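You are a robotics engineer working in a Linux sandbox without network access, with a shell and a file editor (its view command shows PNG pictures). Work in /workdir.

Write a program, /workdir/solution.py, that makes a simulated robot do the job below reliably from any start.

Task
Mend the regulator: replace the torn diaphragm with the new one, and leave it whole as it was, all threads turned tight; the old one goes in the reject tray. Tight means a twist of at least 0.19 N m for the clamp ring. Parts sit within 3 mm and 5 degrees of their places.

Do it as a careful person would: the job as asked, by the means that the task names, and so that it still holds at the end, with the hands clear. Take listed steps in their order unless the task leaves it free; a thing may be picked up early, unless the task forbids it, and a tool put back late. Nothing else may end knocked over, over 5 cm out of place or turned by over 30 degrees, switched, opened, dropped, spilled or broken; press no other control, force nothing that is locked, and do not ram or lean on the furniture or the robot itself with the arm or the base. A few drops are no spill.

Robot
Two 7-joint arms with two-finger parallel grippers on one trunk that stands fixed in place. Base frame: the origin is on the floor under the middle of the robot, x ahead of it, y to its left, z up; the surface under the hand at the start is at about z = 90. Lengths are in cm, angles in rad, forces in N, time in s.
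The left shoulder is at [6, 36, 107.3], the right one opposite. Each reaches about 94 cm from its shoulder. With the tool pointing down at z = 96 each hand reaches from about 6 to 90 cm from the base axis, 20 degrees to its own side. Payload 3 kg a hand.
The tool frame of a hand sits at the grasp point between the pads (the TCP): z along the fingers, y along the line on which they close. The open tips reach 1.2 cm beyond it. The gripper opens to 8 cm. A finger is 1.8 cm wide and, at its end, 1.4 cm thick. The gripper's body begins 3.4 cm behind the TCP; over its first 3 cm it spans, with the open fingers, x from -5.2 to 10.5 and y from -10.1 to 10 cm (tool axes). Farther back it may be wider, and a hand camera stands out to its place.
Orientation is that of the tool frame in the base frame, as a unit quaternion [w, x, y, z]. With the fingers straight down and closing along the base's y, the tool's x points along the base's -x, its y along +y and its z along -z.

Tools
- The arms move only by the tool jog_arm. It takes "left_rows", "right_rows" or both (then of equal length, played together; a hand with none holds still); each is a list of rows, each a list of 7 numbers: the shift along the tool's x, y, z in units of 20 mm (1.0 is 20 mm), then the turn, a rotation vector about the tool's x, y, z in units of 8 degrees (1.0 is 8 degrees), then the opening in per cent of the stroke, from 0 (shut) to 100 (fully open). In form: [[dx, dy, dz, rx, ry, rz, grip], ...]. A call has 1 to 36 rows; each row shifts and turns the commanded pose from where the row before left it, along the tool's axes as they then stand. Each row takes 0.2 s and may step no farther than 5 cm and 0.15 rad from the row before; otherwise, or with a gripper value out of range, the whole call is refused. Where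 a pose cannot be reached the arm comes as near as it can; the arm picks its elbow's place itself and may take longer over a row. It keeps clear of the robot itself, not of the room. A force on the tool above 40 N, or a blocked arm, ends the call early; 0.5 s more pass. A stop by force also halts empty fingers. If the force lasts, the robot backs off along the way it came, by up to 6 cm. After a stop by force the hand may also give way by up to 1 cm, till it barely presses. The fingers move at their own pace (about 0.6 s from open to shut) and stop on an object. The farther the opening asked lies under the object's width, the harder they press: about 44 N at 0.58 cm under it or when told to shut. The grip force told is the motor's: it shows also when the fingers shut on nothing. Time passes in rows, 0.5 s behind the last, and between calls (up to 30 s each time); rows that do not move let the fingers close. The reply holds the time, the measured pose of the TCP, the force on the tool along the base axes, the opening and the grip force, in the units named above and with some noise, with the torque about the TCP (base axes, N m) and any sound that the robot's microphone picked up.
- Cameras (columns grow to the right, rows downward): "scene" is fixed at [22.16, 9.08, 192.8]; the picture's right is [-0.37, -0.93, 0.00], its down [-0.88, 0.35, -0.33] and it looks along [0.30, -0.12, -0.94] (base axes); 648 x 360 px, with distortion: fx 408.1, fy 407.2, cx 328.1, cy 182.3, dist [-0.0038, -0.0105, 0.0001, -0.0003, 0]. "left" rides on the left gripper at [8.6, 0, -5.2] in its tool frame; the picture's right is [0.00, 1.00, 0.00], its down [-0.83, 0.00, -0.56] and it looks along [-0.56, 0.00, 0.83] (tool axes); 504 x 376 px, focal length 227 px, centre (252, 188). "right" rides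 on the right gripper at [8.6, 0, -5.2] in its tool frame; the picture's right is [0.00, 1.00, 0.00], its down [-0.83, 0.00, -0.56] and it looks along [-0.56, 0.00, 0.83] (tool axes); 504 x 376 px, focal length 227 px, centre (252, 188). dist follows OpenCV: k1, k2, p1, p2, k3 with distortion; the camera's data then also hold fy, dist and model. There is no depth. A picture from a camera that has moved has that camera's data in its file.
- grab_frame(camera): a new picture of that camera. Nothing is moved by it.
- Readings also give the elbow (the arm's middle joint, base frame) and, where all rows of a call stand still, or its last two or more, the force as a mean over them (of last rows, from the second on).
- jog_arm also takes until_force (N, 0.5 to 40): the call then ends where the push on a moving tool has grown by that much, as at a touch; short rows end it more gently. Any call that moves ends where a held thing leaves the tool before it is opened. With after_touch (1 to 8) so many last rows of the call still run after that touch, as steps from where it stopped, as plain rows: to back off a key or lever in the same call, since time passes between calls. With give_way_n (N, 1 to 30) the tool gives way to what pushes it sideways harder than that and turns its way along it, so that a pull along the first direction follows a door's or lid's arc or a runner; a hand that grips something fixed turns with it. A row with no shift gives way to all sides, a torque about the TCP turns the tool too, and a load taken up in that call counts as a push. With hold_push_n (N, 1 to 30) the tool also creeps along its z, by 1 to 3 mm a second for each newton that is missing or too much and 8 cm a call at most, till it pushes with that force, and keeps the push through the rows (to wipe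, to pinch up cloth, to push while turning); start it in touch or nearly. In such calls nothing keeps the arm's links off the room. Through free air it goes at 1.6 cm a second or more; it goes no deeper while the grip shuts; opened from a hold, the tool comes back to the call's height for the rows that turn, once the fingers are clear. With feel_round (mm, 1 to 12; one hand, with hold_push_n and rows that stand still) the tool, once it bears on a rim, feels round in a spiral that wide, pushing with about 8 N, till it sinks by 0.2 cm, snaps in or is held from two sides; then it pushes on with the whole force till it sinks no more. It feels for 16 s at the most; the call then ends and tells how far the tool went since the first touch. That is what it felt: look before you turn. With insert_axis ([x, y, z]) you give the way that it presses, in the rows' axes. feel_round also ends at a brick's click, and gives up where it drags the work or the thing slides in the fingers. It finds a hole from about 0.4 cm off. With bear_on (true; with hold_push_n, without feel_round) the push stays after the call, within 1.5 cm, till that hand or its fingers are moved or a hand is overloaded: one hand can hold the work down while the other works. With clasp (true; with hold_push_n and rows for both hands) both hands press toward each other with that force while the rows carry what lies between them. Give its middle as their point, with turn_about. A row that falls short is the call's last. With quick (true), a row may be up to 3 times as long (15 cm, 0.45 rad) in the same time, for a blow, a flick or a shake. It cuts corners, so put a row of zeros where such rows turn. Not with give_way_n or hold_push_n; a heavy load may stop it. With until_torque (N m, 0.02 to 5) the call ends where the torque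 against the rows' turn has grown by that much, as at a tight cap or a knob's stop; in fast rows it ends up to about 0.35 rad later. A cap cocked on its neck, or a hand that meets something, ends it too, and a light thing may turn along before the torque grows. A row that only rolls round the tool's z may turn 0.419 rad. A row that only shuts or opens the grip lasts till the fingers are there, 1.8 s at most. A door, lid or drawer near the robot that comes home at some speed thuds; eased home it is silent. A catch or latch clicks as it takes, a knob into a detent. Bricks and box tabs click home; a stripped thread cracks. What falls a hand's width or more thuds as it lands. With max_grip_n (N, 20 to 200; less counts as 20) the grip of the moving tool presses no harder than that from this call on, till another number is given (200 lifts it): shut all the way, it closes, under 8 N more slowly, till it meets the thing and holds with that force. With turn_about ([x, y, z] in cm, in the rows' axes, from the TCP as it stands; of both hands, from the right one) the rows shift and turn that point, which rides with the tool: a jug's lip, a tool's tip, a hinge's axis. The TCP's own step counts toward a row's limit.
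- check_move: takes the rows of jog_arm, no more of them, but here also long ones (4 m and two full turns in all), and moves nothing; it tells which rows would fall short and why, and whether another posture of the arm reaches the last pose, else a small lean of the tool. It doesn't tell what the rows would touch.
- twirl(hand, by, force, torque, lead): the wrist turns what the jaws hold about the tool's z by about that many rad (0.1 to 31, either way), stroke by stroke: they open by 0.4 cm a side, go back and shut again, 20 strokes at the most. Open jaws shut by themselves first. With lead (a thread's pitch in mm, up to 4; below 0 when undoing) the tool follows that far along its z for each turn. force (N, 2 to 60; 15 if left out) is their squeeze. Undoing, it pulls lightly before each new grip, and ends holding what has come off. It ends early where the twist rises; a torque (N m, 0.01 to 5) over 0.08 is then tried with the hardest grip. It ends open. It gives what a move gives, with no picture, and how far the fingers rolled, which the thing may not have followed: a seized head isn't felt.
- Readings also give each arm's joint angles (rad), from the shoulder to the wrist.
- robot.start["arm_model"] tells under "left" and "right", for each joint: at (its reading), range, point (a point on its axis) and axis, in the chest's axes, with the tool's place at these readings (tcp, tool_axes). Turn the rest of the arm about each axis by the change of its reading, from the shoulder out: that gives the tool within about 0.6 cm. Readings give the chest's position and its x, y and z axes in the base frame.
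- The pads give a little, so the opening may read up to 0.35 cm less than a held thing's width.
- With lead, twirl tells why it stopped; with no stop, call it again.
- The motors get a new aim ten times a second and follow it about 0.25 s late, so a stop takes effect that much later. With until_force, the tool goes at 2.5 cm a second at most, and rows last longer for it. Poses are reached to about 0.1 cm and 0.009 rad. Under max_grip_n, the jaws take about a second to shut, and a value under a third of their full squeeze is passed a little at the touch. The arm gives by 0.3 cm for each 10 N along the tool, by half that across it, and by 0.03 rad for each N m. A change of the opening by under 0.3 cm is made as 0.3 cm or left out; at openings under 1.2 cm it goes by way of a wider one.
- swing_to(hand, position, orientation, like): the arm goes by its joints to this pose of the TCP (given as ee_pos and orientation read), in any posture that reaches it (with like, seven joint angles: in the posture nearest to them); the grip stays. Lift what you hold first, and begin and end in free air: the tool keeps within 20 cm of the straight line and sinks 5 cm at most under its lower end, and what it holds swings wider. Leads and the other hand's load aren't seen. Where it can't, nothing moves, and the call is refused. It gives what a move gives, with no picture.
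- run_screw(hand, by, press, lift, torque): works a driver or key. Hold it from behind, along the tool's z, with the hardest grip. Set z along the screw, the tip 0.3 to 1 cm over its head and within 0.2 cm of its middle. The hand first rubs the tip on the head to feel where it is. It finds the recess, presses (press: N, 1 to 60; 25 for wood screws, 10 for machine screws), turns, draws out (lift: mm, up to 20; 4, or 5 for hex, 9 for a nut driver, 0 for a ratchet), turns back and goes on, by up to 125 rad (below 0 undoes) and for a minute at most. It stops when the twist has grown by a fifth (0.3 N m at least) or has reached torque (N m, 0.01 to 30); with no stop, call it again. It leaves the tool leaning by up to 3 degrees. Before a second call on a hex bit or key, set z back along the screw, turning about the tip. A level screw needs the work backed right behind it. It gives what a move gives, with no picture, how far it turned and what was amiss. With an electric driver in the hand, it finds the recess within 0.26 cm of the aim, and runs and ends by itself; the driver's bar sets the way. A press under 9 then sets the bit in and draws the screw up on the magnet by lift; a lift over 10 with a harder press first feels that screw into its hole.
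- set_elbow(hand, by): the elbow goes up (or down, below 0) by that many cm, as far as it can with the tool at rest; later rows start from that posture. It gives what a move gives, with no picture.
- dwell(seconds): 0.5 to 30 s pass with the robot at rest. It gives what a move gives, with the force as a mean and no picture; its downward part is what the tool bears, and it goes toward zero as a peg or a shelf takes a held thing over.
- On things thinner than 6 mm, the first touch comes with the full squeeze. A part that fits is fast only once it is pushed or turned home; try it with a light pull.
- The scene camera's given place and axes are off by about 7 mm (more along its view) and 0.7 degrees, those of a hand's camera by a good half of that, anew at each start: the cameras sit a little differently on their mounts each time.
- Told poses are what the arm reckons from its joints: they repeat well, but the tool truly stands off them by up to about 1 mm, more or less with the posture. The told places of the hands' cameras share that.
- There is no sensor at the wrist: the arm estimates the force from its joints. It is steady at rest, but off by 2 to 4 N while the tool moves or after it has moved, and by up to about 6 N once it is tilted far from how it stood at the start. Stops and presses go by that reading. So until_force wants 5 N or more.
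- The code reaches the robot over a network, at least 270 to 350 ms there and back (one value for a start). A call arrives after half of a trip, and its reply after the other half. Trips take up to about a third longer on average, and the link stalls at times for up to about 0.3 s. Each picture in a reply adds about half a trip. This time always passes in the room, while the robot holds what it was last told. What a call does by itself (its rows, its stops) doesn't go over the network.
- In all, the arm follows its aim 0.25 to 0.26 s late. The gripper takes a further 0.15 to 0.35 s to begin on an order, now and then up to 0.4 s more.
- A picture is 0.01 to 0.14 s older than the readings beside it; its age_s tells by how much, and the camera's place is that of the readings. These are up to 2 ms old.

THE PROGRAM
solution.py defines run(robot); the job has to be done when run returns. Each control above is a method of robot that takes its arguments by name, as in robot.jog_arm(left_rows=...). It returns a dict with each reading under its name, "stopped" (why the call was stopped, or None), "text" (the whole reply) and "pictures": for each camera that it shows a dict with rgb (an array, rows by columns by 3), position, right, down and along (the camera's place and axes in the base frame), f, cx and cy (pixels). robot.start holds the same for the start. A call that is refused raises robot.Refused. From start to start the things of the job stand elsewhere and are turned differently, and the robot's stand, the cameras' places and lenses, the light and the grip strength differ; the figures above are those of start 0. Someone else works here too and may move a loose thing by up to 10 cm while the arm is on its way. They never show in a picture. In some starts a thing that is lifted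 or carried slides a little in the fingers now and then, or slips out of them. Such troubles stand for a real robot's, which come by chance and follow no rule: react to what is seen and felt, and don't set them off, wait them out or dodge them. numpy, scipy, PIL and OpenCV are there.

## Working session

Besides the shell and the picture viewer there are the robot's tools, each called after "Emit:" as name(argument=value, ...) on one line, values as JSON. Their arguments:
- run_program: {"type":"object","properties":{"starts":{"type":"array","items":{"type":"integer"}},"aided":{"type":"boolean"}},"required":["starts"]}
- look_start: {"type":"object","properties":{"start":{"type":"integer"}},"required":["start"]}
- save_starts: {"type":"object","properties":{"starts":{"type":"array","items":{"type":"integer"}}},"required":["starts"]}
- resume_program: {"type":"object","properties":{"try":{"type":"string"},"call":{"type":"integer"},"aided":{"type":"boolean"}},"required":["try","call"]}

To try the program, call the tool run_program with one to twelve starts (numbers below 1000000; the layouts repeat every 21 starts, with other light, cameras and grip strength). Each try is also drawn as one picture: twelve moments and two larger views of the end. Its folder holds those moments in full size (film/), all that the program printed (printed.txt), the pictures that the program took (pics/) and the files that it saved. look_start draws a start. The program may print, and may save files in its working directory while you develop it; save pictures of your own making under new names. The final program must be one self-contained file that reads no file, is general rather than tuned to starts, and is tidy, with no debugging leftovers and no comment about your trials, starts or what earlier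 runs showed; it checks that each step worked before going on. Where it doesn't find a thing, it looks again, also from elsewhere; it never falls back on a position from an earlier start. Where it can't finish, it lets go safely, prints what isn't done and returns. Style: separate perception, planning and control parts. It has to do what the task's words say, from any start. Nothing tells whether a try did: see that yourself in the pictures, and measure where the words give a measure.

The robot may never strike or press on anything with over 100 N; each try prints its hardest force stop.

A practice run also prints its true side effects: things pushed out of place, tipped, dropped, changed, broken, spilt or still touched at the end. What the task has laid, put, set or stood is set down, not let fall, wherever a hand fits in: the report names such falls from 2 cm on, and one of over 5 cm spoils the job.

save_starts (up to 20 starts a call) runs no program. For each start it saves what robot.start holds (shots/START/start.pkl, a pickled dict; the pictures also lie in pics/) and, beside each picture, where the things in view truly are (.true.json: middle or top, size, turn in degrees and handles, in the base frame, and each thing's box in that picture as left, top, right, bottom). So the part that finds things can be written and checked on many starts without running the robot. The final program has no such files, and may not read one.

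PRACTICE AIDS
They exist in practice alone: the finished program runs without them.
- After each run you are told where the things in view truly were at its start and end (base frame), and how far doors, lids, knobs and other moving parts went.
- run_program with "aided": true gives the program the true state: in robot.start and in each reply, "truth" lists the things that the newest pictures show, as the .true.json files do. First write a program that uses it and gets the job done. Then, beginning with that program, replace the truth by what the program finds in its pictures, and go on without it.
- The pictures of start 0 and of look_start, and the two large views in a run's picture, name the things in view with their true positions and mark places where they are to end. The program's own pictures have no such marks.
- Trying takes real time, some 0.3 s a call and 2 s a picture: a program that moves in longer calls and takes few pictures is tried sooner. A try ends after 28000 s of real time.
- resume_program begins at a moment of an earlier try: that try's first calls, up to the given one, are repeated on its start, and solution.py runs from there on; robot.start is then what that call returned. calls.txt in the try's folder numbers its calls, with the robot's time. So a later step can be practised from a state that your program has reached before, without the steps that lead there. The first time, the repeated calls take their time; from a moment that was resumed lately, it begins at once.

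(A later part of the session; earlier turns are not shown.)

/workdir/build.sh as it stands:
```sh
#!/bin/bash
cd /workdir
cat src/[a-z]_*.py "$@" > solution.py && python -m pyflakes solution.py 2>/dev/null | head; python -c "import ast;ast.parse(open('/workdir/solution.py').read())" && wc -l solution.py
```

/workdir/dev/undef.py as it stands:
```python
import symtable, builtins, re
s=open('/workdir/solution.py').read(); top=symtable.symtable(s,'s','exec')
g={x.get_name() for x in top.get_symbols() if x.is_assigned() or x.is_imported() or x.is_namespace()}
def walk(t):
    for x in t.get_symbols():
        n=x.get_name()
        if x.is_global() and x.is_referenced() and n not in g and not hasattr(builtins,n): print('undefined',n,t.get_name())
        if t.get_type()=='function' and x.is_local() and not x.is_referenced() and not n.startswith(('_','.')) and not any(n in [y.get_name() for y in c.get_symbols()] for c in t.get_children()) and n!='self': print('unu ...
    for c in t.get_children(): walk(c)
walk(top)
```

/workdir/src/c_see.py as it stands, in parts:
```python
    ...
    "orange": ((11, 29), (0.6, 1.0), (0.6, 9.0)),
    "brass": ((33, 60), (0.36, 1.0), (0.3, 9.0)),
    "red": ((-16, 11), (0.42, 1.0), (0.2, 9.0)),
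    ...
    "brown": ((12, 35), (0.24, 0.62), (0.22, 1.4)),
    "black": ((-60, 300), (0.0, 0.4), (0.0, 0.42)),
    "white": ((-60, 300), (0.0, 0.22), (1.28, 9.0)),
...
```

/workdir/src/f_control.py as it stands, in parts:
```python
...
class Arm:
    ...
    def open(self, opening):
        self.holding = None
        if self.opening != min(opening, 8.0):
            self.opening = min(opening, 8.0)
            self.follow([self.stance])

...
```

```bash
cd /workdir; cat src/e_plan.py
```

```text
# ======================================================================================
# Planning
# ======================================================================================

SHOULDER = {"left": np.array([6.0, 36.0, 107.3]), "right": np.array([6.0, -36.0, 107.3])}
WRIST_REACH = 68.5
EASY_SPIN = (-100, 100)     # how far the hand turns to either side of the arm
FULL_SPIN = (-110, 190)
TILTS = (0, 5, 10, 15, 20)
JAW_PLAY = 1.6      # how much wider than a part the jaws open around it
ROUTE_GAP = 1.5     # what a moving hand keeps from the obstacles
LEANING = 7.0       # a part that is tilted more than this does not stand
TOPPLED = 20.0      # on the open bench, no part rests at a smaller tilt but upright

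# Palm, camera and wrist as boxes in the tool frame.
HAND = np.array([((-5.2, -10.4, -12.0), (5.2, 10.4, -3.4)),
                 ((5.2, -4.5, -10.0), (10.5, 4.5, -3.6)),
                 ((-6.0, -6.0, -32.0), (6.0, 6.0, -12.0))])
HAND_CORNERS = np.array([corner for box in HAND for corner in product(*box.T)])


def outward(side, point):
    return bearing(point - SHOULDER[side])


def within_reach(side, stance, stretch=0.0):
    along = stance.rotation[:, 2]
    flange = stance.position - 20.7 * along - SHOULDER[side]
    return np.linalg.norm(flange - 8.8 * unit(flange - along * (flange @ along))) <= WRIST_REACH + stretch


def tips_below(tilt):
    """How far the lowest corner of the fingers lies under the grasp point."""
    return 1.2 * np.cos(np.radians(tilt)) + 0.9 * abs(np.sin(np.radians(tilt)))


def clearance(stance, opening, points, load=None):
    """The gap between the hand, with its load, and the obstacle points; for its body also the bench."""
    boxes = np.concatenate([HAND, finger_boxes(opening)] + ([] if load is None else [[load]]))
    rotation = stance.rotation
    local = (points - stance.position) @ rotation
    local = local[np.all(np.abs(local[:, :2]) < 15.0, axis=1)][:, None]
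    outside = np.maximum(boxes[:, 0] - local, local - boxes[:, 1])
    gaps = np.linalg.norm(np.maximum(outside, 0), axis=2) + np.minimum(outside.max(axis=2), 0)
    return min(gaps.min(initial=4.0), stance.position[2] + (HAND_CORNERS @ rotation[2]).min() - BENCH)


@lru_cache(maxsize=None)
def skin_of(part):
    rings = []
    for body in part.bodies + part.unseen:
        radii, heights = np.transpose(body.circles)
        steps = np.linspace(heights[0], heights[-1], int(heights[-1] - heights[0]) + 2)
        rings += [(radii.max(), height) for height in np.clip(steps, 0.0, part.height)]
    return surface(Body("", tuple(rings)))[::3]


def shape_points(part, pose):
    """Points on the skin of a part."""
    return pose.foot + skin_of(part) @ frame_of(pose).T


def box_points(box, half_x, half_y, top):
    """Points on the top and the sides of an upright block."""
    xs, ys = (np.linspace(-half, half, int(2 * half / 1.2) + 2) for half in (half_x, half_y))
    points = np.array(list(product(xs, ys, np.arange(top, 0.5, -1.5))))
    skin = (points[:, 2] == top) | (np.abs(points[:, 0]) == half_x) | (np.abs(points[:, 1]) == half_y)
    return box.centre + points[skin] @ turn(UP, box.azimuth).T


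class Layout:
    """Where things are, as far as they have been seen."""

    def __init__(self, base, tray, leaflet, views):
        self.base, self.tray, self.leaflet, self.views = base, tray, leaflet, views
        self.poses = {part: Pose(self.seat(part)) for part in (BONNET, PLATE, WIDE, THIN, TORN)}
        self.lost = {NEW: self.axis}    # the parts to be sought, with where they were last
        self.capped = True              # whether the plate is on the wide spring
        self.shunned = []               # spots of the bench that turned out to be taken
        self.failed = []                # stances from which a part could not be taken

    @property
    def axis(self):
        return self.base.centre

    def seat(self, part):
        return self.axis + part.seat * UP

    def note(self, part, pose, capped=False):
        self.poses[part] = pose
        self.lost.pop(part, None)
        if part is WIDE:
            if capped:
                self.note(PLATE, Pose(pose.point(PLATE_RISE), pose.axis))
            elif self.capped:
                self.lose(PLATE)
            self.capped = capped

    def lose(self, part):
        if part in self.poses:
            self.lost[part] = self.poses.pop(part).point(part.key.middle)
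        if part is WIDE and self.capped:
            self.lose(PLATE)

    def at_rest(self, part, pose):
        """The pose with a spring's upper end up and, if it is about upright, stood on what is under it."""
        if part.reversible and pose.tilt > 90:
            pose = Pose(pose.point(part.height), -pose.axis)
        if pose.tilt > (LEANING if self.over_cup(pose.foot) else TOPPLED):
            return pose
        foot = pose.point(part.key.middle) - part.key.middle * UP
        levels = BENCH + np.array([TRAY_FLOOR if self.in_tray(foot) else 0.0, BASE[2], part.seat])
        level = levels[np.argmin(np.abs(levels - foot[2]))]
        return Pose(at_height(foot, level) if abs(level - foot[2]) < 0.35 else foot)

    def has_failed(self, stance):
        return any(np.linalg.norm(stance.position - other.position) < 1.0 and abs(stance.tilt - other.tilt) < 12
                   and abs((stance.azimuth - other.azimuth + 90) % 180 - 90) < 20 for other in self.failed)

    def form(self, part):
        return CAPPED if part is WIDE and self.capped else part

    def over_cup(self, point):
        return np.linalg.norm((point - self.axis)[:2]) < 3.0 and point[2] > BENCH + 6.0

    def in_tray(self, point):
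        return np.all(np.abs((point - self.tray.centre) @ turn(UP, self.tray.azimuth)) < TRAY)

    def may_hide(self, part, point):
        """Whether the lost part could be there, and not merely something else of its colour."""
        x, y, z = (point - self.axis) @ turn(UP, self.base.azimuth)
        depth, side, height = (point - self.leaflet.centre) @ turn(UP, self.leaflet.azimuth)
        in_pipes = abs(x) < 1.5 and abs(y) < 7.0 and 3.0 < z < 6.8
        printed = abs(side) < LEAFLET[1] and depth > LEAFLET[0] * (height / LEAFLET[2] - 1) - 0.4
        ahead, left, _ = point - self.axis
        in_workplace = -22.0 < ahead < (20.0 if left < 12.0 else 9.0) and -70.0 < left < 34.0
        mistaken = any(np.linalg.norm(shape_points(other, pose) - point, axis=1).min() < other.radius * 0.8
                       for other, pose in self.poses.items()
                       if part.key.colour in (body.colour for body in other.bodies + other.unseen))
        return in_workplace and not (in_pipes or printed or mistaken)

    def bears(self, part, pose):
        """Whether the part would rest on something in that pose."""
        bottom = shape_points(part, pose)[:, 2].min() - BENCH
        on_regulator = np.linalg.norm((pose.point(part.height / 2) - self.axis)[:2]) < 9.0
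        return -0.9 < bottom < (13.0 if on_regulator else 1.3)

    def obstacles(self, but=None, cup=True):
        """Points to stay clear of, without one part and, for work in the cup, without the regulator."""
        front = leaflet_front(np.linspace(-LEAFLET[1], LEAFLET[1], 22), np.linspace(0, 1, 14))
        points = [self.leaflet.centre + front @ turn(UP, self.leaflet.azimuth).T]
        tray = box_points(self.tray, *TRAY)
        beyond = tray + 0.05 * (tray - self.tray.centre)
        points.append(tray[[not self.in_tray(at_height(point, BENCH)) for point in beyond]])
        if cup:
            points += [box_points(self.base, *size) for size in REGULATOR] + self.shunned
        for part, pose in self.poses.items():
            carried = part is but or (part is PLATE and self.form(but) is CAPPED)
            if not carried and (cup or not self.over_cup(pose.foot)):
                points.append(shape_points(part, pose))
        return np.vstack(points)


def grasp(part, foot, azimuth, tilt):
    """The stance in which the jaws hold the part when it stands on this foot."""
    return Stance(foot + (part.grip + tips_below(tilt) - tips_below(0)) * UP, azimuth, tilt)


def rate_azimuths(side, stance, opening, rise, points, spin=EASY_SPIN):
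    """Per azimuth that is clear and in reach: how good it is to come down to the stance from so far above it."""
    points, rates = points[np.linalg.norm(points - stance.position, axis=1) < 35.0], {}
    ahead = outward(side, stance.position)
    for azimuth in 10 * round(ahead / 10) + np.arange(spin[0], spin[1] + 1, 10):
        way = [replace(stance, azimuth=azimuth).raised(share * rise) for share in (0.0, 0.5, 1.0)]
        if within_reach(side, way[0]) and within_reach(side, way[-1]) and clearance(way[0], opening, points) > 0.0:
            gap = min(clearance(step, opening, points) for step in way)
            if gap > 0.0:
                rates[azimuth] = min(gap, 2.0) + 4 * min(gap - 0.4, 0) - abs(azimuth - ahead) / 200
    return rates


def rate_grasps(layout, side, part, foot, tilt):
    points = layout.obstacles(but=part, cup=not layout.over_cup(foot))
    rates = rate_azimuths(side, grasp(part, foot, 0, tilt), part.width + JAW_PLAY, part.hover - part.grip, points)
    return {azimuth: rate - layout.has_failed(grasp(part, foot, azimuth, tilt)) for azimuth, rate in rates.items()}


@dataclass
class Carry:
    """How to move a standing part: one tilt for both ends, so that it stays upright."""
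    rate: float
    tilt: float
    take_azimuth: float
    put_azimuth: float
    foot: np.ndarray


def plan_carry(layout, side, part, goals):
    """The best way to move the part to one of the goals, given as (preference, foot); None if there is no clear one."""
    plans, pose = [], layout.poses[part]
    for tilt in TILTS if pose.tilt < LEANING else ():
        takes = rate_grasps(layout, side, part, pose.foot, tilt)
        for preference, foot in goals if takes else ():
            puts = rate_grasps(layout, side, part, foot, tilt)
            plans += [Carry(preference + takes[a] + puts[b] - abs(a - b) / 500 - tilt / 20, tilt, a, b, foot)
                      for a, b in product(takes, puts) if part is not BONNET or a == b]
        if any(plan.rate > goals[0][0] + 3.0 - tilt / 20 for plan in plans):
            break
    return max(plans, key=lambda plan: plan.rate, default=None)


def both_reach(part, foot):
    return all(reaches_part(side, part, foot) for side in SHOULDER)


def reaches_part(side, part, foot):
    return within_reach(side, grasp(part, foot, outward(side, foot), 10).raised(part.hover - part.grip))


def bare_spots(layout, part, forward, sideways, prefer):
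    """Bare spots of the bench, at these offsets from the regulator, as (preference, foot) and best first."""
    points = layout.obstacles(but=part)
    points = points[points[:, 2] < BENCH + 9.0, :2]
    spots, chosen = [], []
    for offset in np.array(list(product(forward, sideways, [0.0]))):
        foot = layout.axis + offset
        room = np.linalg.norm(points - foot[:2], axis=1).min() - part.radius
        if room >= 2.5 and not layout.in_tray(foot):
            spots.append((prefer(offset, room), foot))
    for preference, foot in sorted(spots, key=lambda spot: -spot[0]):
        apart = all(np.linalg.norm(foot - other) > 3.0 for other in chosen)
        if apart and is_bare(layout.views, foot, part.radius + 1.5):
            chosen.append(foot)
            yield preference, foot


def parking_spots(layout, part, shared=False):
    """The best spots to set a part aside: to the right, the tall bonnet well away, or where both hands reach it."""
    def prefer(offset, room):
        distance = 36.0 if part is BONNET and not shared else 0.0
        return 0.5 * min(room, 6.0) - 0.04 * abs(np.linalg.norm(offset) - distance)

    spots = bare_spots(layout, part, np.arange(-9, 4, 2), np.arange(-44, 19 if shared else 0, 2), prefer)
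    reached = partial(both_reach, part) if shared else partial(reaches_part, "right", part)
    return list(islice((spot for spot in spots if reached(spot[1])), 6))


def waiting_spots(layout, part):
    """Where a part that comes out may wait; the torn diaphragm best where the left hand can fetch it."""
    spots = parking_spots(layout, part)
    if part is TORN:
        return parking_spots(layout, part, shared=True) + [(preference - 8.0, foot) for preference, foot in spots]
    return spots


def plan_route(side, start, goal, opening, points, load):
    """Corners of a way up, across and down that is clear of the obstacles and no higher than needed."""
    low, best = min(start.position[2], goal.position[2]), (-np.inf, None)
    for lift, pull in sorted(product(np.arange(0.0, 33.0, 1.5), (0.0, 7.0, 14.0)), key=sum):
        cost = (lift + pull) / 40
        if best[0] >= ROUTE_GAP - cost:
            break
        first, last = (end.raised(max(low + lift - end.position[2], 0.0)) for end in (start, goal))
        middle = Stance((first.position + last.position) / 2 - [pull, 0.0, 0.0],
                        (first.azimuth + last.azimuth) / 2, (first.tilt + last.tilt) / 2)
        way = first.path_to(middle, 1.5, 10.0) + middle.path_to(last, 1.5, 10.0)
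        if all(within_reach(side, stance, 2.5) for stance in way + [first]) or best[1] is None:
            rate = min(ROUTE_GAP, *(clearance(stance, opening, points, load) for stance in way)) - cost
            if rate > best[0]:
                best = (rate, [first, middle, last, goal] if pull else [first, last, goal])
    return best[1]


def viewpoint(layout, side, point, height, swing):
    """A clear stance from which the hand sees the point, about so high over it and turned by the swing."""
    points, ahead = layout.obstacles(), outward(side, point)
    ways = sorted(product(range(0, 21, 2), range(0, 25, 3), (1.0, 0.6)), key=lambda way: way[0] + way[1] - 20 * way[2])
    for rise, back, share in ways:
        for tilt in TILTS:
            stance = Stance(point + (height + rise) * UP - back * heading(ahead), ahead + share * swing, tilt)
            if within_reach(side, stance):
                if clearance(stance, 8.0, points) > 1.5:
                    return stance
                break
    return None


def looks_around(point, height):
    """Looks at a point from three sides, each as (point, height, swing)."""
    return [(point, height, swing) for swing in (-55, 0, 55)]


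def looks_along(layout, side, swing):
    """Overlapping looks along the bench, from its front edge to the leaflet."""
    offsets = (15, 0, -15, -30, -45) if side == "right" else (-5, 10, 25, 40)
    return [(layout.axis + [-14.0 + abs(swing) / 5, offset, 0.0], 26.0, swing) for offset in offsets]


def first_looks():
    """Stances high over the bench from which the right hand looks while nothing is known of it."""
    places = ((52, -20, 0), (56, -2, 0), (48, 12, 10), (58, -32, 20), (60, -12, -30))
    return [Stance(np.array([x, y, BENCH + 34.0]), azimuth) for x, y, azimuth in places]


def knob_looks(foot):
    """Stances around and over the knob, varied enough to calibrate the right hand's camera."""
    top = foot + BONNET.height * UP
    ahead, stances = outward("right", top), []
    for swing, offset in ((0, (0, 0, 10)), (-75, (0, 0, 4)), (-35, (-3, 0, 6)), (0, (0, 0, 4)),
                          (35, (2, 3, 6)), (75, (0, 0, 4)), (20, (0, -5, 8))):
        choices = (Stance(top + turn(UP, ahead + swing) @ offset - back * heading(ahead), ahead + swing, tilt)
                   for back, tilt in product(range(0, 30), (0, 10, 20)))
        stances.append(next(filter(lambda stance: within_reach("right", stance), choices), None))
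    return [stance for stance in stances if stance]


@dataclass
class Rescue:
    """How to take a part that has fallen over or stands in a tight spot, and at which tilt to set it down."""
    rate: float
    pose: Pose
    take: Stance
    widths: tuple   # the least and the most that the jaws may find between them
    put_tilt: float

    @property
    def start(self):
        return self.take.at(self.take.position - 5.0 * self.take.rotation[:, 2])


def resting_stance(part, hold, tilt):
    """The stance, over the origin, in which the held part just touches the bench."""
    stance = Stance(np.zeros(3), 0.0, tilt)
    return stance.raised(BENCH - shape_points(part, hold.to_base(stance.position, stance.rotation))[:, 2].min())


def most_upright(part, hold):
    """The tool's tilt at which the held part is set down most upright, and how far it then still leans."""
    def lean(tilt):
        return angle_between(Stance(np.zeros(3), 0.0, tilt).rotation @ hold.axis, UP)

    for tilt in sorted(range(-80, 50, 2), key=lean):
        stance = resting_stance(part, hold, tilt)
        if clearance(stance, 0.0, np.empty((0, 3))) > 0.25 and stance.position[2] - tips_below(tilt) > BENCH - 0.3:
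            return tilt, lean(tilt)
    return 0, lean(0)


def rescue_grasps(side, part, pose):
    """Stances all round the part, with the least and the most width that the jaws may find and what speaks against."""
    skin, ahead = shape_points(part, pose), outward(side, pose.foot)
    ground = max(skin[:, 2].min(), BENCH)
    height, width = part.waist if pose.tilt > 45 else (part.grip - 0.4, part.width)
    for spin, tilt, shift in product(range(0, 360, 15), range(-45, 30, 10), (0.0, -0.5, 0.5)):
        aside = (bearing(pose.axis) + spin - ahead - FULL_SPIN[0]) % 360 + FULL_SPIN[0]
        take = Stance(pose.point(height), ahead + aside, tilt)
        across, widths = take.rotation[:, 1], (width, width)
        if abs(across @ pose.axis) > 0.15:
            take, widths = take.at((skin.min(axis=0) + skin.max(axis=0)) / 2), (0.8, np.ptp(skin @ across))
        take = take.at(take.position - 0.4 * take.rotation[:, 2] + shift * heading(take.azimuth))
        take = take.raised(max(ground + 0.12 + tips_below(tilt) - take.position[2], 0.0))
        reached = aside < FULL_SPIN[1] and within_reach(side, take)
        if reached and widths[1] < 6.5 and clearance(take, widths[1], skin) > -0.15:
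            oblique = abs(np.sin(np.radians(2 * spin))) * (widths[0] < widths[1])
            yield take, widths, abs(aside) / 300 + abs(tilt) / 200 + abs(shift) + oblique


def plan_rescues(layout, side, part):
    """Ways, best first, to carry the part into the open and, if it can be done, swing it upright on the way."""
    seen, points, plans = layout.poses[part], layout.obstacles(but=part), []
    points = points[np.linalg.norm(points - seen.foot, axis=1) < 30.0]
    flipped = [Pose(seen.point(part.height), -seen.axis)] if part.reversible and seen.tilt > 45 else []
    for pose in [seen] + flipped:
        for take, widths, cost in rescue_grasps(side, layout.form(part), pose):
            plan = Rescue(-4.0, pose, take, widths, take.tilt)
            way = [take] + take.path_to(plan.start, 2.5)
            gap = min(clearance(stance, widths[1] + JAW_PLAY, points) for stance in way)
            if gap < -0.6:
                continue
            if widths[0] == widths[1]:
                tilt, lean = most_upright(part, pose.to_tool(take.position, take.rotation))
                if lean < part.steady:
                    plan.put_tilt, plan.rate = tilt, -1.5 * lean / part.steady
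            plan.rate += min(gap, 0.8) + 10 * min(gap - 0.1, 0) - cost - 3 * layout.has_failed(take)
            plans.append(plan)
    for plan in sorted(plans, key=lambda plan: -plan.rate):
        hold = plan.pose.to_tool(plan.take.position, plan.take.rotation)
        if any(set_down_stances(layout, side, part, hold, plan.put_tilt)):
            yield plan


def set_down_stances(layout, side, part, hold, tilt):
    """Stances, best first, in which the held part just touches the bench in the open.

    A part that will still be lying goes near the front, its top to the robot, where the hand has room to right it.
    """
    carried = hold.to_base(np.zeros(3), Stance(np.zeros(3), 0.0, tilt).rotation)
    lying, period = carried.tilt > part.steady, 180 if part.reversible else 360

    def prefer(offset, room):
        return 0.5 * min(room, 8.0) - 0.02 * np.linalg.norm(offset) - 0.3 * abs(offset[0] + (12.0 if lying else 8.0))

    def suits(azimuth):
        return not lying or abs((azimuth + bearing(-carried.axis) + period / 2) % period - period / 2) < 35

    points = layout.obstacles(but=part)
    height = max(resting_stance(part, hold, tilt).position[2], BENCH + tips_below(tilt) + 0.1)
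    for _, foot in bare_spots(layout, part, np.arange(-14, 5, 2), np.arange(-50, 19, 2), prefer):
        stance = Stance(at_height(foot, height), 0.0, tilt)
        rates = rate_azimuths(side, stance, part.waist[1] + JAW_PLAY, 5.0, points, FULL_SPIN)
        ranked = sorted(filter(suits, rates), key=rates.get, reverse=True)
        for azimuth in ranked[:1] + [other for other in ranked if abs(other - ranked[0]) > 45][:1]:
            yield replace(stance, azimuth=azimuth)
```

```bash
cd /workdir; cat src/f_control.py
```

```text
# ======================================================================================
# Control
# ======================================================================================

REST = {"left": Stance(np.array([42.0, 40.0, 125.0])), "right": Stance(np.array([42.0, -45.0, 125.0]))}


class Arm:
    """One arm with its hand and camera."""

    def __init__(self, robot, side):
        self.robot, self.side, self.reply = robot, side, robot.start
        self.aim = (self.position, self.rotation)
        self.stance = Stance(self.position, bearing(-self.rotation[:, 0]))
        self.opening = 8.0
        self.holding = None     # the opening at which the jaws took hold of a part
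        self.knocks = 0
        colour = np.median(robot.start["pictures"][side]["rgb"].reshape(-1, 3), axis=0)
        self.cast, self.mount = (colour / colour.mean()).astype(np.float32), np.zeros(6)

    def reading(self, name):
        return np.array(self.reply[f"{self.side}_{name}"], float)

    @property
    def position(self):
        return self.reading("ee_pos")

    @property
    def rotation(self):
        return Rotation.from_quat(np.roll(self.reading("orientation"), -1)).as_matrix()

    @property
    def width(self):
        return float(self.reading("gripper_width"))

    def rows(self, stances):
        """The rows that lead through the stances, and the pose at which they end."""
        (position, rotation), rows = self.aim, []
        for stance in stances:
            shift = np.round(rotation.T @ (stance.position - position), 2)
            twist = np.round(Rotation.from_matrix(rotation.T @ stance.rotation).as_rotvec(), 4)
            rows.append([float(value) for value in (*shift / 2.0, *np.degrees(twist) / 8.0, self.opening / 0.08)])
            position, rotation = position + rotation @ shift, rotation @ Rotation.from_rotvec(twist).as_matrix()
        return {f"{self.side}_rows": rows}, (position, rotation)

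    def can_reach(self, corners):
        """Whether the arm can go through the corners; it may fall short while it leaves a stretched pose."""
        legs = zip([self.stance] + corners, corners)
        way = [step for start, goal in legs for step in start.path_to(goal, 15.0, 25.0)]
        verdict = re.search(r"fall short: row ([\d, ]+)", self.robot.check_move(**self.rows(way[:36])[0])["text"])
        return not verdict or max(map(int, re.findall(r"\d+", verdict[1]))) <= len(way) // 2

    def follow(self, stances, **options):
        """Go through the stances; tells whether a touch ended the move early."""
        for first in range(0, len(stances), 36):
            rows, self.aim = self.rows(stances[first:first + 36])
            self.reply = self.robot.jog_arm(**rows, **options)
            self.stance = stances[first:first + 36][-1]
            stop = self.reply["stopped"]
            short = np.linalg.norm(self.position - self.stance.position) > 1.0
            if stop or short:
                self.settle(stances[first:first + 36])
            if self.holding and (self.width < self.holding - 0.4 or "left the tool" in (stop or "")):
                self.holding = None
                raise Setback("the part slipped out of the jaws")
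            if stop and "until_force" in options:
                return True
            self.knocks += bool(stop)
            if self.knocks > 2:
                raise Unfinished(f"the {self.side} arm keeps meeting something")
            if stop or short:
                raise Setback(f"the {self.side} arm " + ("met something" if stop else "fell short"))
        return False

    def settle(self, stances):
        """Take the pose at which the arm stopped, somewhere along the stances, as the new aim."""
        self.aim = (self.position, self.rotation)
        nearest = min(stances, key=lambda stance: np.linalg.norm(stance.rotation - self.rotation))
        around = [replace(nearest, azimuth=nearest.azimuth + spin, tilt=nearest.tilt + swing)
                  for spin, swing in product(range(-30, 31, 2), repeat=2)]
        self.stance = min(around, key=lambda stance: np.linalg.norm(stance.rotation - self.rotation)).at(self.position)

    def move(self, *corners, step=3.0, **options):
        """Go straight from corner to corner, with a row at rest at each."""
        way = [stance for start, goal in zip((self.stance,) + corners, corners)
               for stance in start.path_to(goal, step) + [goal]]
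        return self.follow(way, **options)

    def open(self, opening):
        self.holding = None
        if self.opening != min(opening, 8.0):
            self.opening = min(opening, 8.0)
            self.follow([self.stance])

    def shut(self, squeeze):
        self.opening = 0.0
        self.follow([self.stance], max_grip_n=squeeze)

    def swing(self, stance, posture):
        """Go by the joints to the stance, in the posture nearest to the given one."""
        quaternion = np.roll(Rotation.from_matrix(stance.rotation).as_quat(), 1)
        self.reply = self.robot.swing_to(hand=self.side, position=stance.position.tolist(),
                                         orientation=quaternion.tolist(), like=posture)
        self.aim, self.stance = (stance.position, stance.rotation), stance
        if self.reply["stopped"] or np.linalg.norm(self.position - stance.position) > 2.0:
            self.settle([stance])
            raise Unfinished(f"the {self.side} arm could not swing round")

    def look(self):
        picture = self.robot.grab_frame(camera=self.side)["pictures"][self.side]
        return View(picture, self.width, self.cast, self.mount)

    def calibrate(self, stances, foot):
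        """Look at the knob from the stances, correct the camera by that and return the regulator's axis."""
        views = []
        for stance in stances:
            self.move(stance, stance)
            views.append(self.look())
        foot, mount, support = calibrate(views, foot)
        if support < 0.6:
            raise Unfinished(f"the {self.side} hand does not see the knob clearly")
        self.mount = mount
        return at_height(foot, BENCH)


class Handler:
    """Finds, takes and sets down the loose parts with one arm."""

    def __init__(self, arm, layout):
        self.arm, self.layout = arm, layout
        self.part = self.hold = None    # the part in the jaws and its pose in the tool frame

    def travel(self, goal):
        self.arm.move(*self.route(goal), step=2.0 if self.part else 3.0)

    def route(self, goal):
        load = None
        if self.part:
            skin = shape_points(self.layout.form(self.part), self.hold)
            load = (skin.min(axis=0), skin.max(axis=0))
        opening = max(self.arm.width, self.arm.opening)
        return plan_route(self.arm.side, self.arm.stance, goal, opening, self.layout.obstacles(but=self.part), load)

    def look_from(self, looks):
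        views = []
        for look in looks:
            stance = viewpoint(self.layout, self.arm.side, *look)
            if stance and self.arm.can_reach(self.route(stance)):
                self.travel(stance)
                views.append(self.arm.look())
        return views

    def observe(self, part, azimuth, tilt):
        """Look down at the part where it should stand; tells whether it does, and else finds where it is."""
        layout = self.layout
        due = layout.poses[part].foot
        hover, on_bench = Stance(due + part.hover * UP, azimuth, tilt), due[2] < BENCH + 1.0
        self.travel(hover)
        view = self.arm.look()
        sighting = best_of(find_standing(view, form, due, 11.0 if on_bench else 0.5) for form in forms(part))
        if sighting.likeness > 0.65 and (on_bench or np.linalg.norm(sighting.pose.foot - due) < 0.35):
            layout.note(part, sighting.pose, sighting.part is CAPPED)
        else:
            layout.lose(part)
            if not self.search(part):
                return False
        there = np.linalg.norm(layout.poses[part].foot - due) < 0.35 and layout.poses[part].tilt < LEANING
        if there and self.arm.stance is not hover:
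            self.travel(hover)
        return there

    def search(self, part):
        """Seek a lost part around its last place, then all along the bench; tells whether it was found."""
        layout, side, rejected = self.layout, self.arm.side, []

        def sought(views, near=None):
            def wanted(point):
                return (all(np.linalg.norm(point - other) > 1.5 for other in rejected)
                        and (near is None or np.linalg.norm(point - near) < 5.0) and layout.may_hide(part, point))
            return best_of(find_lying(views, form, wanted, partial(layout.bears, form)) for form in forms(part, True))

        self.arm.open(8.0)
        sweeps = [looks_along(layout, side, swing) for swing in (0, -55, 55)]
        for looks in [looks_around(layout.lost[part], 14.0)] + sweeps:
            views, rejected[:] = self.look_from(looks), []
            for _ in range(3):
                rough = sought(views)
                if rough is None or rough.likeness < 0.45:
                    break
                point = rough.pose.point(part.key.middle)
                close = sought(self.look_from(looks_around(point, 8.0)), point)
                if close and close.likeness > 0.62:
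                    layout.note(part, layout.at_rest(part, close.pose), close.part is CAPPED)
                    return True
                rejected.append(point)
        return False

    def take(self, part, pose, stance, widths, way_out):
        """Go straight to the stance, grip the part there and lift it along the way out."""
        arm = self.arm
        self.layout.failed.append(stance)
        arm.open(widths[1] + JAW_PLAY)
        if arm.move(stance, step=0.5, until_force=12):
            raise Setback(f"the fingers met something on their way to the {part.name}")
        arm.shut(part.squeeze)
        if not widths[0] - 0.35 < arm.width < widths[1] + 0.35:
            raise Setback(f"the jaws missed the {part.name}")
        arm.holding, self.part = arm.width, part
        self.hold = pose.to_tool(arm.position, arm.rotation)
        self.hold.foot[1] -= self.hold.point(part.height / 2)[1]
        if arm.move(*way_out, step=0.5, until_force=20):
            self.part = None
            raise Setback(f"the {part.name} does not come off")
        self.layout.failed.pop()

    def check_hold(self):
        """Look at the held part and note how it now sits; tells whether it can still be put where it should go."""
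        sighting = find_in_hand(self.arm.look(), self.layout.form(self.part), self.hold)
        if sighting.likeness < 0.4:
            return False
        slide = (sighting.pose.foot - self.hold.foot) @ self.hold.axis
        if abs(slide) > 0.6 or angle_between(sighting.pose.axis, self.hold.axis) > 5.0:
            self.hold = sighting.pose
            return False
        if slide < -0.2:
            self.hold = Pose(self.hold.point(slide), self.hold.axis)
        return True

    def held_pose(self):
        return self.hold.to_base(self.arm.position, self.arm.rotation)

    def release(self, pose):
        arm, part = self.arm, self.part
        self.layout.note(part, pose, self.layout.capped)
        self.part = None
        arm.open(arm.width + JAW_PLAY)
        arm.move(arm.stance.raised(3.0), step=1.0)

    def put(self, foot, azimuth, tilt):
        """Set the held part down, or into its seat, feeling for the way in where it meets an edge."""
        arm, part, seat = self.arm, self.part, self.layout.over_cup(foot)
        stance, lead = Stance(foot, azimuth, tilt), part.lead if seat else 1.5
        stance = stance.at(foot - stance.rotation @ self.hold.foot)
        self.travel(stance.raised(lead + 1.0))
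        if not self.check_hold():
            raise Setback(f"the {part.name} has shifted in the jaws")
        arm.move(stance.raised(lead), step=0.5)
        stance = stance.at(stance.position + 0.5 * at_height(foot - self.held_pose().foot, 0.0))
        offsets = [radius * heading(azimuth + spin) for radius in (0.14, 0.28) for spin in (0, 180, 60, 240, 120, 300)]
        for offset in [0.0] + (offsets if seat else []):
            goal = stance.at(stance.position + offset)
            arm.move(goal.at(at_height(goal.position, arm.stance.position[2])))
            arm.move(goal.raised(-0.15), step=0.2, until_force=9)
            if self.held_pose().foot[2] - foot[2] < (0.25 if seat else 0.6):
                self.release(Pose(foot))
                return
            arm.move(arm.stance.raised(0.6), step=0.5)
        if not seat:
            self.layout.shunned.append(shape_points(part, Pose(foot)))
        raise Setback(f"the {part.name} does not go down into its place")

    def lay_down(self, tilt):
        """Lower the held part onto the bench with the tool at this tilt, or else as it is, and let go."""
        arm, part = self.arm, self.part
        choices = (stance for choice in (tilt, arm.stance.tilt)
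                   for stance in islice(set_down_stances(self.layout, arm.side, part, self.hold, choice), 25))
        for stance in choices:
            corners = self.route(stance.raised(3.0))
            if arm.can_reach(corners + [stance]):
                arm.move(*corners, step=2.0)
                break
        else:
            stance = arm.stance.at(at_height(arm.position, BENCH + tips_below(arm.stance.tilt) + 0.2))
        arm.move(stance.raised(-0.1), step=0.2, until_force=7)
        self.release(self.held_pose())
        self.layout.lose(part)

    def recover(self):
        """After a setback: get clear, with empty jaws."""
        arm = self.arm
        with suppress(Setback):
            if self.part and arm.holding:
                arm.move(arm.stance.raised(1.0), step=0.5)
                self.lay_down(most_upright(self.part, self.hold)[0])
                return
        if self.part:
            self.layout.note(self.part, self.held_pose(), self.layout.capped)
            self.layout.lose(self.part)
            self.part = None
        with suppress(Setback):
            arm.open(arm.width + JAW_PLAY)
            arm.move(arm.stance.raised(np.clip(BENCH + 13.0 - arm.position[2], 3.0, 10.0)), step=1.0)

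    def rescue(self, part):
        """Take a part that has fallen over or stands in a tight spot, and set it down in the open."""
        for plan in islice(plan_rescues(self.layout, self.arm.side, part), 20):
            corners = self.route(plan.start)
            if self.arm.can_reach(corners + [plan.take]):
                self.arm.move(*corners)
                self.layout.lose(part)
                self.take(part, plan.pose, plan.take, plan.widths, (plan.take.raised(0.8), plan.start))
                self.lay_down(plan.put_tilt)
                return
        raise Beyond(f"the {part.name} is out of reach")

    def attempt(self, part, goals, arrived):
        """One go at moving the part to one of the goals; tells whether it is then seen where arrived(pose) holds."""
        layout = self.layout
        plan = plan_carry(layout, self.arm.side, part, goals)
        if plan is None:
            if layout.poses[part].tilt < LEANING and arrived(layout.poses[part]):
                return True
            self.rescue(part)
            return False
        self.arm.open(part.width + 3.0)
        if not self.observe(part, plan.take_azimuth, plan.tilt):
            return False
        pose = layout.poses[part]
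        if arrived(pose):
            return True
        stance = grasp(part, pose.foot, plan.take_azimuth, plan.tilt)
        lift = part.lead if layout.over_cup(pose.foot) else 2.0
        self.take(part, pose, stance, (part.width, part.width), [stance.raised(lift)])
        self.put(plan.foot, plan.put_azimuth, plan.tilt)
        return self.observe(part, plan.put_azimuth, plan.tilt) and arrived(layout.poses[part])


class Ring:
    """Turns the clamp ring with the left hand, from the side, stroke by stroke."""

    WIDTH = 6.0
    PITCH = 0.15
    TIGHT_HEIGHT = BENCH + 8.8      # of the grasp point
    TURN_PER_TORQUE = 1.72          # degrees by which the arm gives for each N m
    TIGHT = 0.21                    # N m, a little more than the task asks for
    SQUEEZE = 30.0                  # N, so that the jaws slip on the tight ring and do not strip its thread
    SIDE_POSTURE = [0.44, 0.4, 0.41, 1.96, -1.57, 1.06, -0.94]
    TOP_POSTURE = [0.134, -0.312, 0.115, 1.737, 0.035, 1.717, 0.248]

    def __init__(self, arm, layout):
        self.arm, self.layout = arm, layout
        self.axis = None        # the regulator's axis as this arm finds it
        self.undone = 0.0       # degrees from tight
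        self.engaged = False    # whether the arm is in its sideways posture
        # The azimuths between which the hand swings about the axis.
        self.first = -20.0
        self.last = next((end for end in range(50, 20, -5) if within_reach("left", self.stance(end, 3.0, 7.0))), 20)

    def stance(self, azimuth, up=0.0, back=0.0):
        """The hand pointing along the azimuth at the ring, 25 degrees down, its camera on top."""
        height = self.TIGHT_HEIGHT + self.PITCH * self.undone / 360 + up
        stance = Stance(at_height(self.layout.axis if self.axis is None else self.axis, height), azimuth + 180.0, -65.0)
        return stance.at(stance.position - 0.34 * stance.rotation[:, 2] - back * heading(azimuth))

    def sweep(self, to):
        start = self.arm.stance.azimuth - 180.0
        count = int(np.ceil(abs(to - start) / 6.0)) + 1
        self.arm.follow([self.stance(azimuth) for azimuth in np.linspace(start, to, count + 1)[1:]])

    def enter(self):
        arm, axis = self.arm, self.layout.axis
        arm.open(7.6)
        arm.move(Stance(axis + [-15.0, 18.0, 35.0]))
        arm.swing(Stance(axis + [-8.0, -3.0, 24.0], 200.0, -65.0), self.SIDE_POSTURE)
        self.engaged = True
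        arm.move(self.stance(20, 8.0, 8.5))
        if self.axis is None:
            looks = ((20, 8.0, 8.5), (self.last, 3.0, 7.0), (15, 3.0, 5.0), (self.first, 3.0, 7.0), (15, 0.5, 8.0))
            self.axis = arm.calibrate([self.stance(*look) for look in looks], self.layout.seat(BONNET))
        arm.move(self.stance(15, 0.5, 8.0))
        arm.move(self.stance(15), step=1.5)

    def leave(self):
        arm, axis = self.arm, self.layout.axis
        arm.open(7.6)
        if np.linalg.norm((arm.position - axis)[:2]) < 2.0:
            self.sweep(20)
        arm.move(self.stance(20, 0.5, 8.0), step=1.5)
        arm.move(arm.stance.at(axis + [-10.0, -4.0, 26.0]))
        arm.swing(Stance(axis + [-15.0, 25.0, 35.0]), self.TOP_POSTURE)
        self.engaged = False

    def grip(self, azimuth, squeeze):
        self.arm.open(7.4)
        self.sweep(azimuth)
        self.arm.shut(squeeze)
        if abs(self.arm.width - self.WIDTH) > 0.5:
            raise Unfinished("the clamp ring is not where it should be")

    def comes_up(self):
        """Pull lightly on the held ring; tells whether it rises."""
        arm, azimuth = self.arm, self.arm.stance.azimuth - 180.0
        height, force = arm.position[2], arm.reading("force")[2]
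        arm.follow([self.stance(azimuth, up) for up in (0.25, 0.5, 0.5, 0.5)])
        free = arm.position[2] - height > 0.3 and arm.reading("force")[2] - force > -7.0
        arm.follow([self.stance(azimuth, up) for up in (0.25, 0.0)])
        return free

    def unscrew(self):
        free = 0
        for _ in range(40):
            self.grip(self.first, FULL_SQUEEZE)
            self.undone += 0.0 if free else self.last - self.first
            self.sweep(self.last)
            free = free + 1 if self.comes_up() else 0
            if free == 2:
                return
        raise Unfinished("the clamp ring does not come off")

    def twist(self):
        """The twist against tightening, by the arm's torque reading and by how far it gives, with their offsets."""
        give = bearing(self.arm.rotation[:, 2]) - (self.arm.stance.azimuth - 180.0)
        return (self.arm.reading("ft_torque")[2] + give / self.TURN_PER_TORQUE) / 2

    def screw_down(self):
        """Turn the ring until its twist has surely risen enough over that of the empty hand and the running thread."""
        checks, twists = np.linspace(self.last, self.first, 5)[1:], []
        self.arm.open(7.4)
        for _ in range(2):
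            self.sweep(self.last)
            for azimuth in checks:
                self.sweep(azimuth)
                twists.append(self.twist())
        while self.undone > -700:
            self.grip(self.last, self.SQUEEZE if self.undone > -200 else FULL_SQUEEZE)
            for azimuth in checks:
                self.sweep(azimuth)
                self.undone -= (self.last - self.first) / len(checks)
                twists.append(self.twist())
                if sure_rise(np.array(twists), len(checks)) > self.TIGHT:
                    return
        raise Unfinished("the clamp ring does not get tight")

    def undo(self):
        self.enter()
        self.unscrew()
        self.leave()

    def tighten(self):
        """Screw the ring down; if it binds long before it is as far down as it was, undo it and begin again."""
        self.enter()
        for _ in range(3):
            self.screw_down()
            if self.undone < 250:
                self.leave()
                return
            self.unscrew()
        raise Unfinished("the clamp ring binds before it is home")
```

```bash
cd /workdir; cp -r src /tmp/src_033pre
python - <<'E'
import re
p='/workdir/src/c_see.py'
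s=open(p).read()
s=s.replace('"brass": ((33, 60), (0.36, 1.0), (0.3, 9.0)),','"brass": ((35, 60), (0.36, 1.0), (0.3, 9.0)),')
s=s.replace('"black": ((-60, 300), (0.0, 0.4), (0.0, 0.42)),','"black": ((-60, 300), (0.0, 0.4), (0.0, 0.5)),')
open(p,'w').write(s)
p='/workdir/src/f_control.py'
s=open(p).read()
assert s.count('sighting.likeness > 0.65')==1
s=s.replace('sighting.likeness > 0.65','sighting.likeness > 0.6')
open(p,'w').write(s)
E
./build.sh; python dev/undef.py | head -20; awk 'length>120' solution.py | head; cat dev/harness.py | head -120; cat dev/t31.py | head -60
```

```text
1727 solution.py
unused around surface
unused marks outlines
unused cover outlines
unused axes find_lying
unused values lambda
unused covered find_base
unused up leaflet_front
unused radii skin_of
unused rise rate_azimuths
unused preference plan_carry
unused point looks_around
unused height looks_around
unused layout looks_along
unused swing looks_along
unused nearest settle
unused step move
unused side search
unused azimuth comes_up


# ---- development harness
import pickle as _pickle, time as _time
np.set_printoptions(precision=2, suppress=True, linewidth=220)
_LOG, _STATE = [], dict(truth={}, t=0.0, depth=0)
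_F = open('trace.txt', 'w')
_TN = {'bonnet': 'regulator bonnet'}
def _p(*a): print('%6.1f' % _STATE['t'], '  ' * _STATE['depth'] + ' '.join(str(x) for x in a), file=_F, flush=True)
def _s(x):
    if isinstance(x, Part): return x.name + ('+' if x is CAPPED else '')
    if isinstance(x, Pose): return 'P(%s t%.0f b%.0f)' % (x.foot, x.tilt, bearing(x.axis))
    if isinstance(x, Stance): return 'S(%s az%.0f t%.0f)' % (x.position, x.azimuth, x.tilt)
    if isinstance(x, Sighting):
        t = _STATE['truth'].get(_TN.get(x.part.name, x.part.name))
        return 'Sight(%s %s L%.2f%s)' % (_s(x.part), _s(x.pose), x.likeness, '' if not t else ' true %s z%s t%s' % (t['centre'][:2], t['foot_top_z'][0], t['tilt']))
    if isinstance(x, Carry): return 'Carry(r%.1f t%d %d->%d %s)' % (x.rate, x.tilt, x.take_azimuth, x.put_azimuth, x.foot)
    if isinstance(x, Rescue): return 'Resc(r%.1f %s w%.1f put%d)' % (x.rate, _s(x.take), x.widths[1], x.put_tilt)
    if isinstance(x, (list, tuple)): return '[' + ' '.join(_s(i) for i in x[:3]) + ']'
    if isinstance(x, (float, np.floating)): return '%.2f' % x
    if isinstance(x, (np.ndarray, int, np.integer, str, bool, np.bool_, Box)) or x is None: return str(x)
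    return ''
def _trace(owner, name, enter=True):
    f = getattr(owner, name) if owner else globals()[name]
    def g(*a, **k):
        if enter: _p(name, *[_s(x) for x in a])
        _STATE['depth'] += 1
        try: r = f(*a, **k)
        except Exception as e:
            _p('!!', name, type(e).__name__, str(e)[:200]); raise
        finally: _STATE['depth'] -= 1
        if r is not None or not enter: _p(name, '->', _s(r))
        return r
    setattr(owner, name, g) if owner else globals().__setitem__(name, g)
for _n in ('observe', 'search', 'take', 'put', 'lay_down', 'recover', 'rescue'): _trace(Handler, _n)
_trace(Handler, 'route', False); _trace(Layout, 'note'); _trace(Job, 'bring')
for _n in ('undo', 'tighten', 'unscrew', 'screw_down', 'leave'): _trace(Ring, _n)
for _n in ('plan_carry', 'find_lying', 'find_in_hand', 'calibrate', 'find_knob', 'find_tray', 'find_leaflet', 'find_base'): _trace(None, _n, False)
_trace(Arm, 'can_reach', False)
_pr = plan_rescues
def plan_rescues(*a):
    for p in _pr(*a): _p('plan_rescues', _s(p)); yield p
_twist = Ring.twist
_TW = open('twist.txt', 'w')
def _tw(self):
    r = _twist(self); print('%.0f az %.0f twist %.2f T %.2f w %.2f' % (self.undone, self.arm.stance.azimuth - 180, r, self.arm.reading('ft_torque')[2], self.arm.width), file=_TW, flush=True); return r
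Ring.twist = _tw
_look = Arm.look
def _lk(self):
    v = _look(self); _LOG[-1].update(w=self.width, cast=self.cast, mount=self.mount); _p('look', len(_LOG) - 1, self.side, 'err', self.position - self.aim[0], np.degrees(Rotation.from_matrix(self.rotation @ self.aim[1].T).as_rotvec())); return v
Arm.look = _lk
class _Proxy:
    def __init__(s, robot): s.robot, s.start, s.Refused = robot, robot.start, robot.Refused; _STATE['truth'].update({t['name']: t for t in robot.start.get('truth') or [] if 'centre' in t})
    def __getattr__(s, name):
        def call(**k):
            r = getattr(s.robot, name)(**k)
            _STATE['t'] = r.get('time', _STATE['t'])
            if name == 'grab_frame':
                _STATE['truth'] = {t['name']: t for t in r.get('truth') or [] if 'centre' in t}
                _LOG.append(dict(side=k['camera'], pic=r['pictures'][k['camera']], truth=r.get('truth'), t=_STATE['t']))
            side = 'left' if 'left_rows' in k or k.get('hand') == 'left' else 'right'
            if r.get('stopped'): _p('STOP', r['stopped'][:100], r.get(side + '_ee_pos'), r.get(side + '_force'), r.get(side + '_gripper_width'))
            elif name == 'jog_arm' and 'max_grip_n' in k and side == 'right': _p('shut', r[side + '_gripper_width'])
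            return r
        return call
_run = run
def run(robot):
    try: (globals().get('experiment') or _run)(_Proxy(robot))
    finally: _pickle.dump(_LOG, open('log.pkl', 'wb'))
from dv import *
import re, os
PN={'torn diaphragm':TORN,'new diaphragm':NEW,'spring plate':PLATE,'wide spring':CAPPED}
base=dict(SHADES)
opts={'now':{}, 'black.48':{'black':((-60,300),(0,.4),(0,.48))}, 'black.54':{'black':((-60,300),(0,.4),(0,.54))}, 'black.6':{'black':((-60,300),(0,.4),(0,.6))},
 'brass35':{'brass':((35,60),(.36,1),(.3,9))}, 'brass37':{'brass':((37,62),(.36,1),(.3,9))}, 'brass35s':{'brass':((35,62),(.42,1),(.3,9))},
 'b36br38':{'brass':((36,62),(.36,1),(.3,9)),'brown':((10,38),(.2,.62),(.22,1.4))}}
rows={}
for run in sorted(os.listdir('../runs')):
    if run[:3] not in ('025','028','029','030','031','032') or not os.path.exists(f'../runs/{run}/log.pkl'): continue
    L=load(run); part=None
    for line in open(f'../runs/{run}/trace.txt'):
        m=re.search(r"observe +([a-z][a-z ]+) -?\d",line)
        if m: part=m[1]
        m=re.search(r'look (\d+)',line)
        if m and part:
            l=L[int(m[1])]; name=part; part=None
            if name not in PN or not l.get('truth') or 'w' not in l: continue
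            t=T(l).get(name); p=PN[name]
            if not t or t['tilt']>3: continue
            if p is CAPPED and np.linalg.norm(np.array(T(l).get('spring plate',{'centre':[0,0]})['centre'][:2])-t['centre'][:2])>.5: continue
            v=view_of(l); due=tpose(t).foot
            if np.linalg.norm((due-v.tool_position)[:2])>1: continue
            SHADES.update(base); s=find_standing(v,p,due,0.5)
            for o,ch in opts.items():
                SHADES.update(base); SHADES.update(ch); v.masks={}
                rows.setdefault((name,'seat' if due[2]>92 else 'bench'),{}).setdefault(o,[]).append((likeness(v,p,s.pose), likeness(v,{TORN:NEW,NEW:TORN}.get(p,p),s.pose)))
for k,r in rows.items():
    print(k)
    for o,x in r.items():
        x=np.array(x); print('   %-9s'%o,np.sort(x[:,0])[:4],'med %.2f'%np.median(x[:,0]),'other max %.2f'%x[:,1].max() if 'diaph' in k[0] else '')
```

```bash
cd /workdir; ./build.sh dev/harness.py; python dev/undef.py | grep -v unused | head
```

```text
1796 solution.py
```

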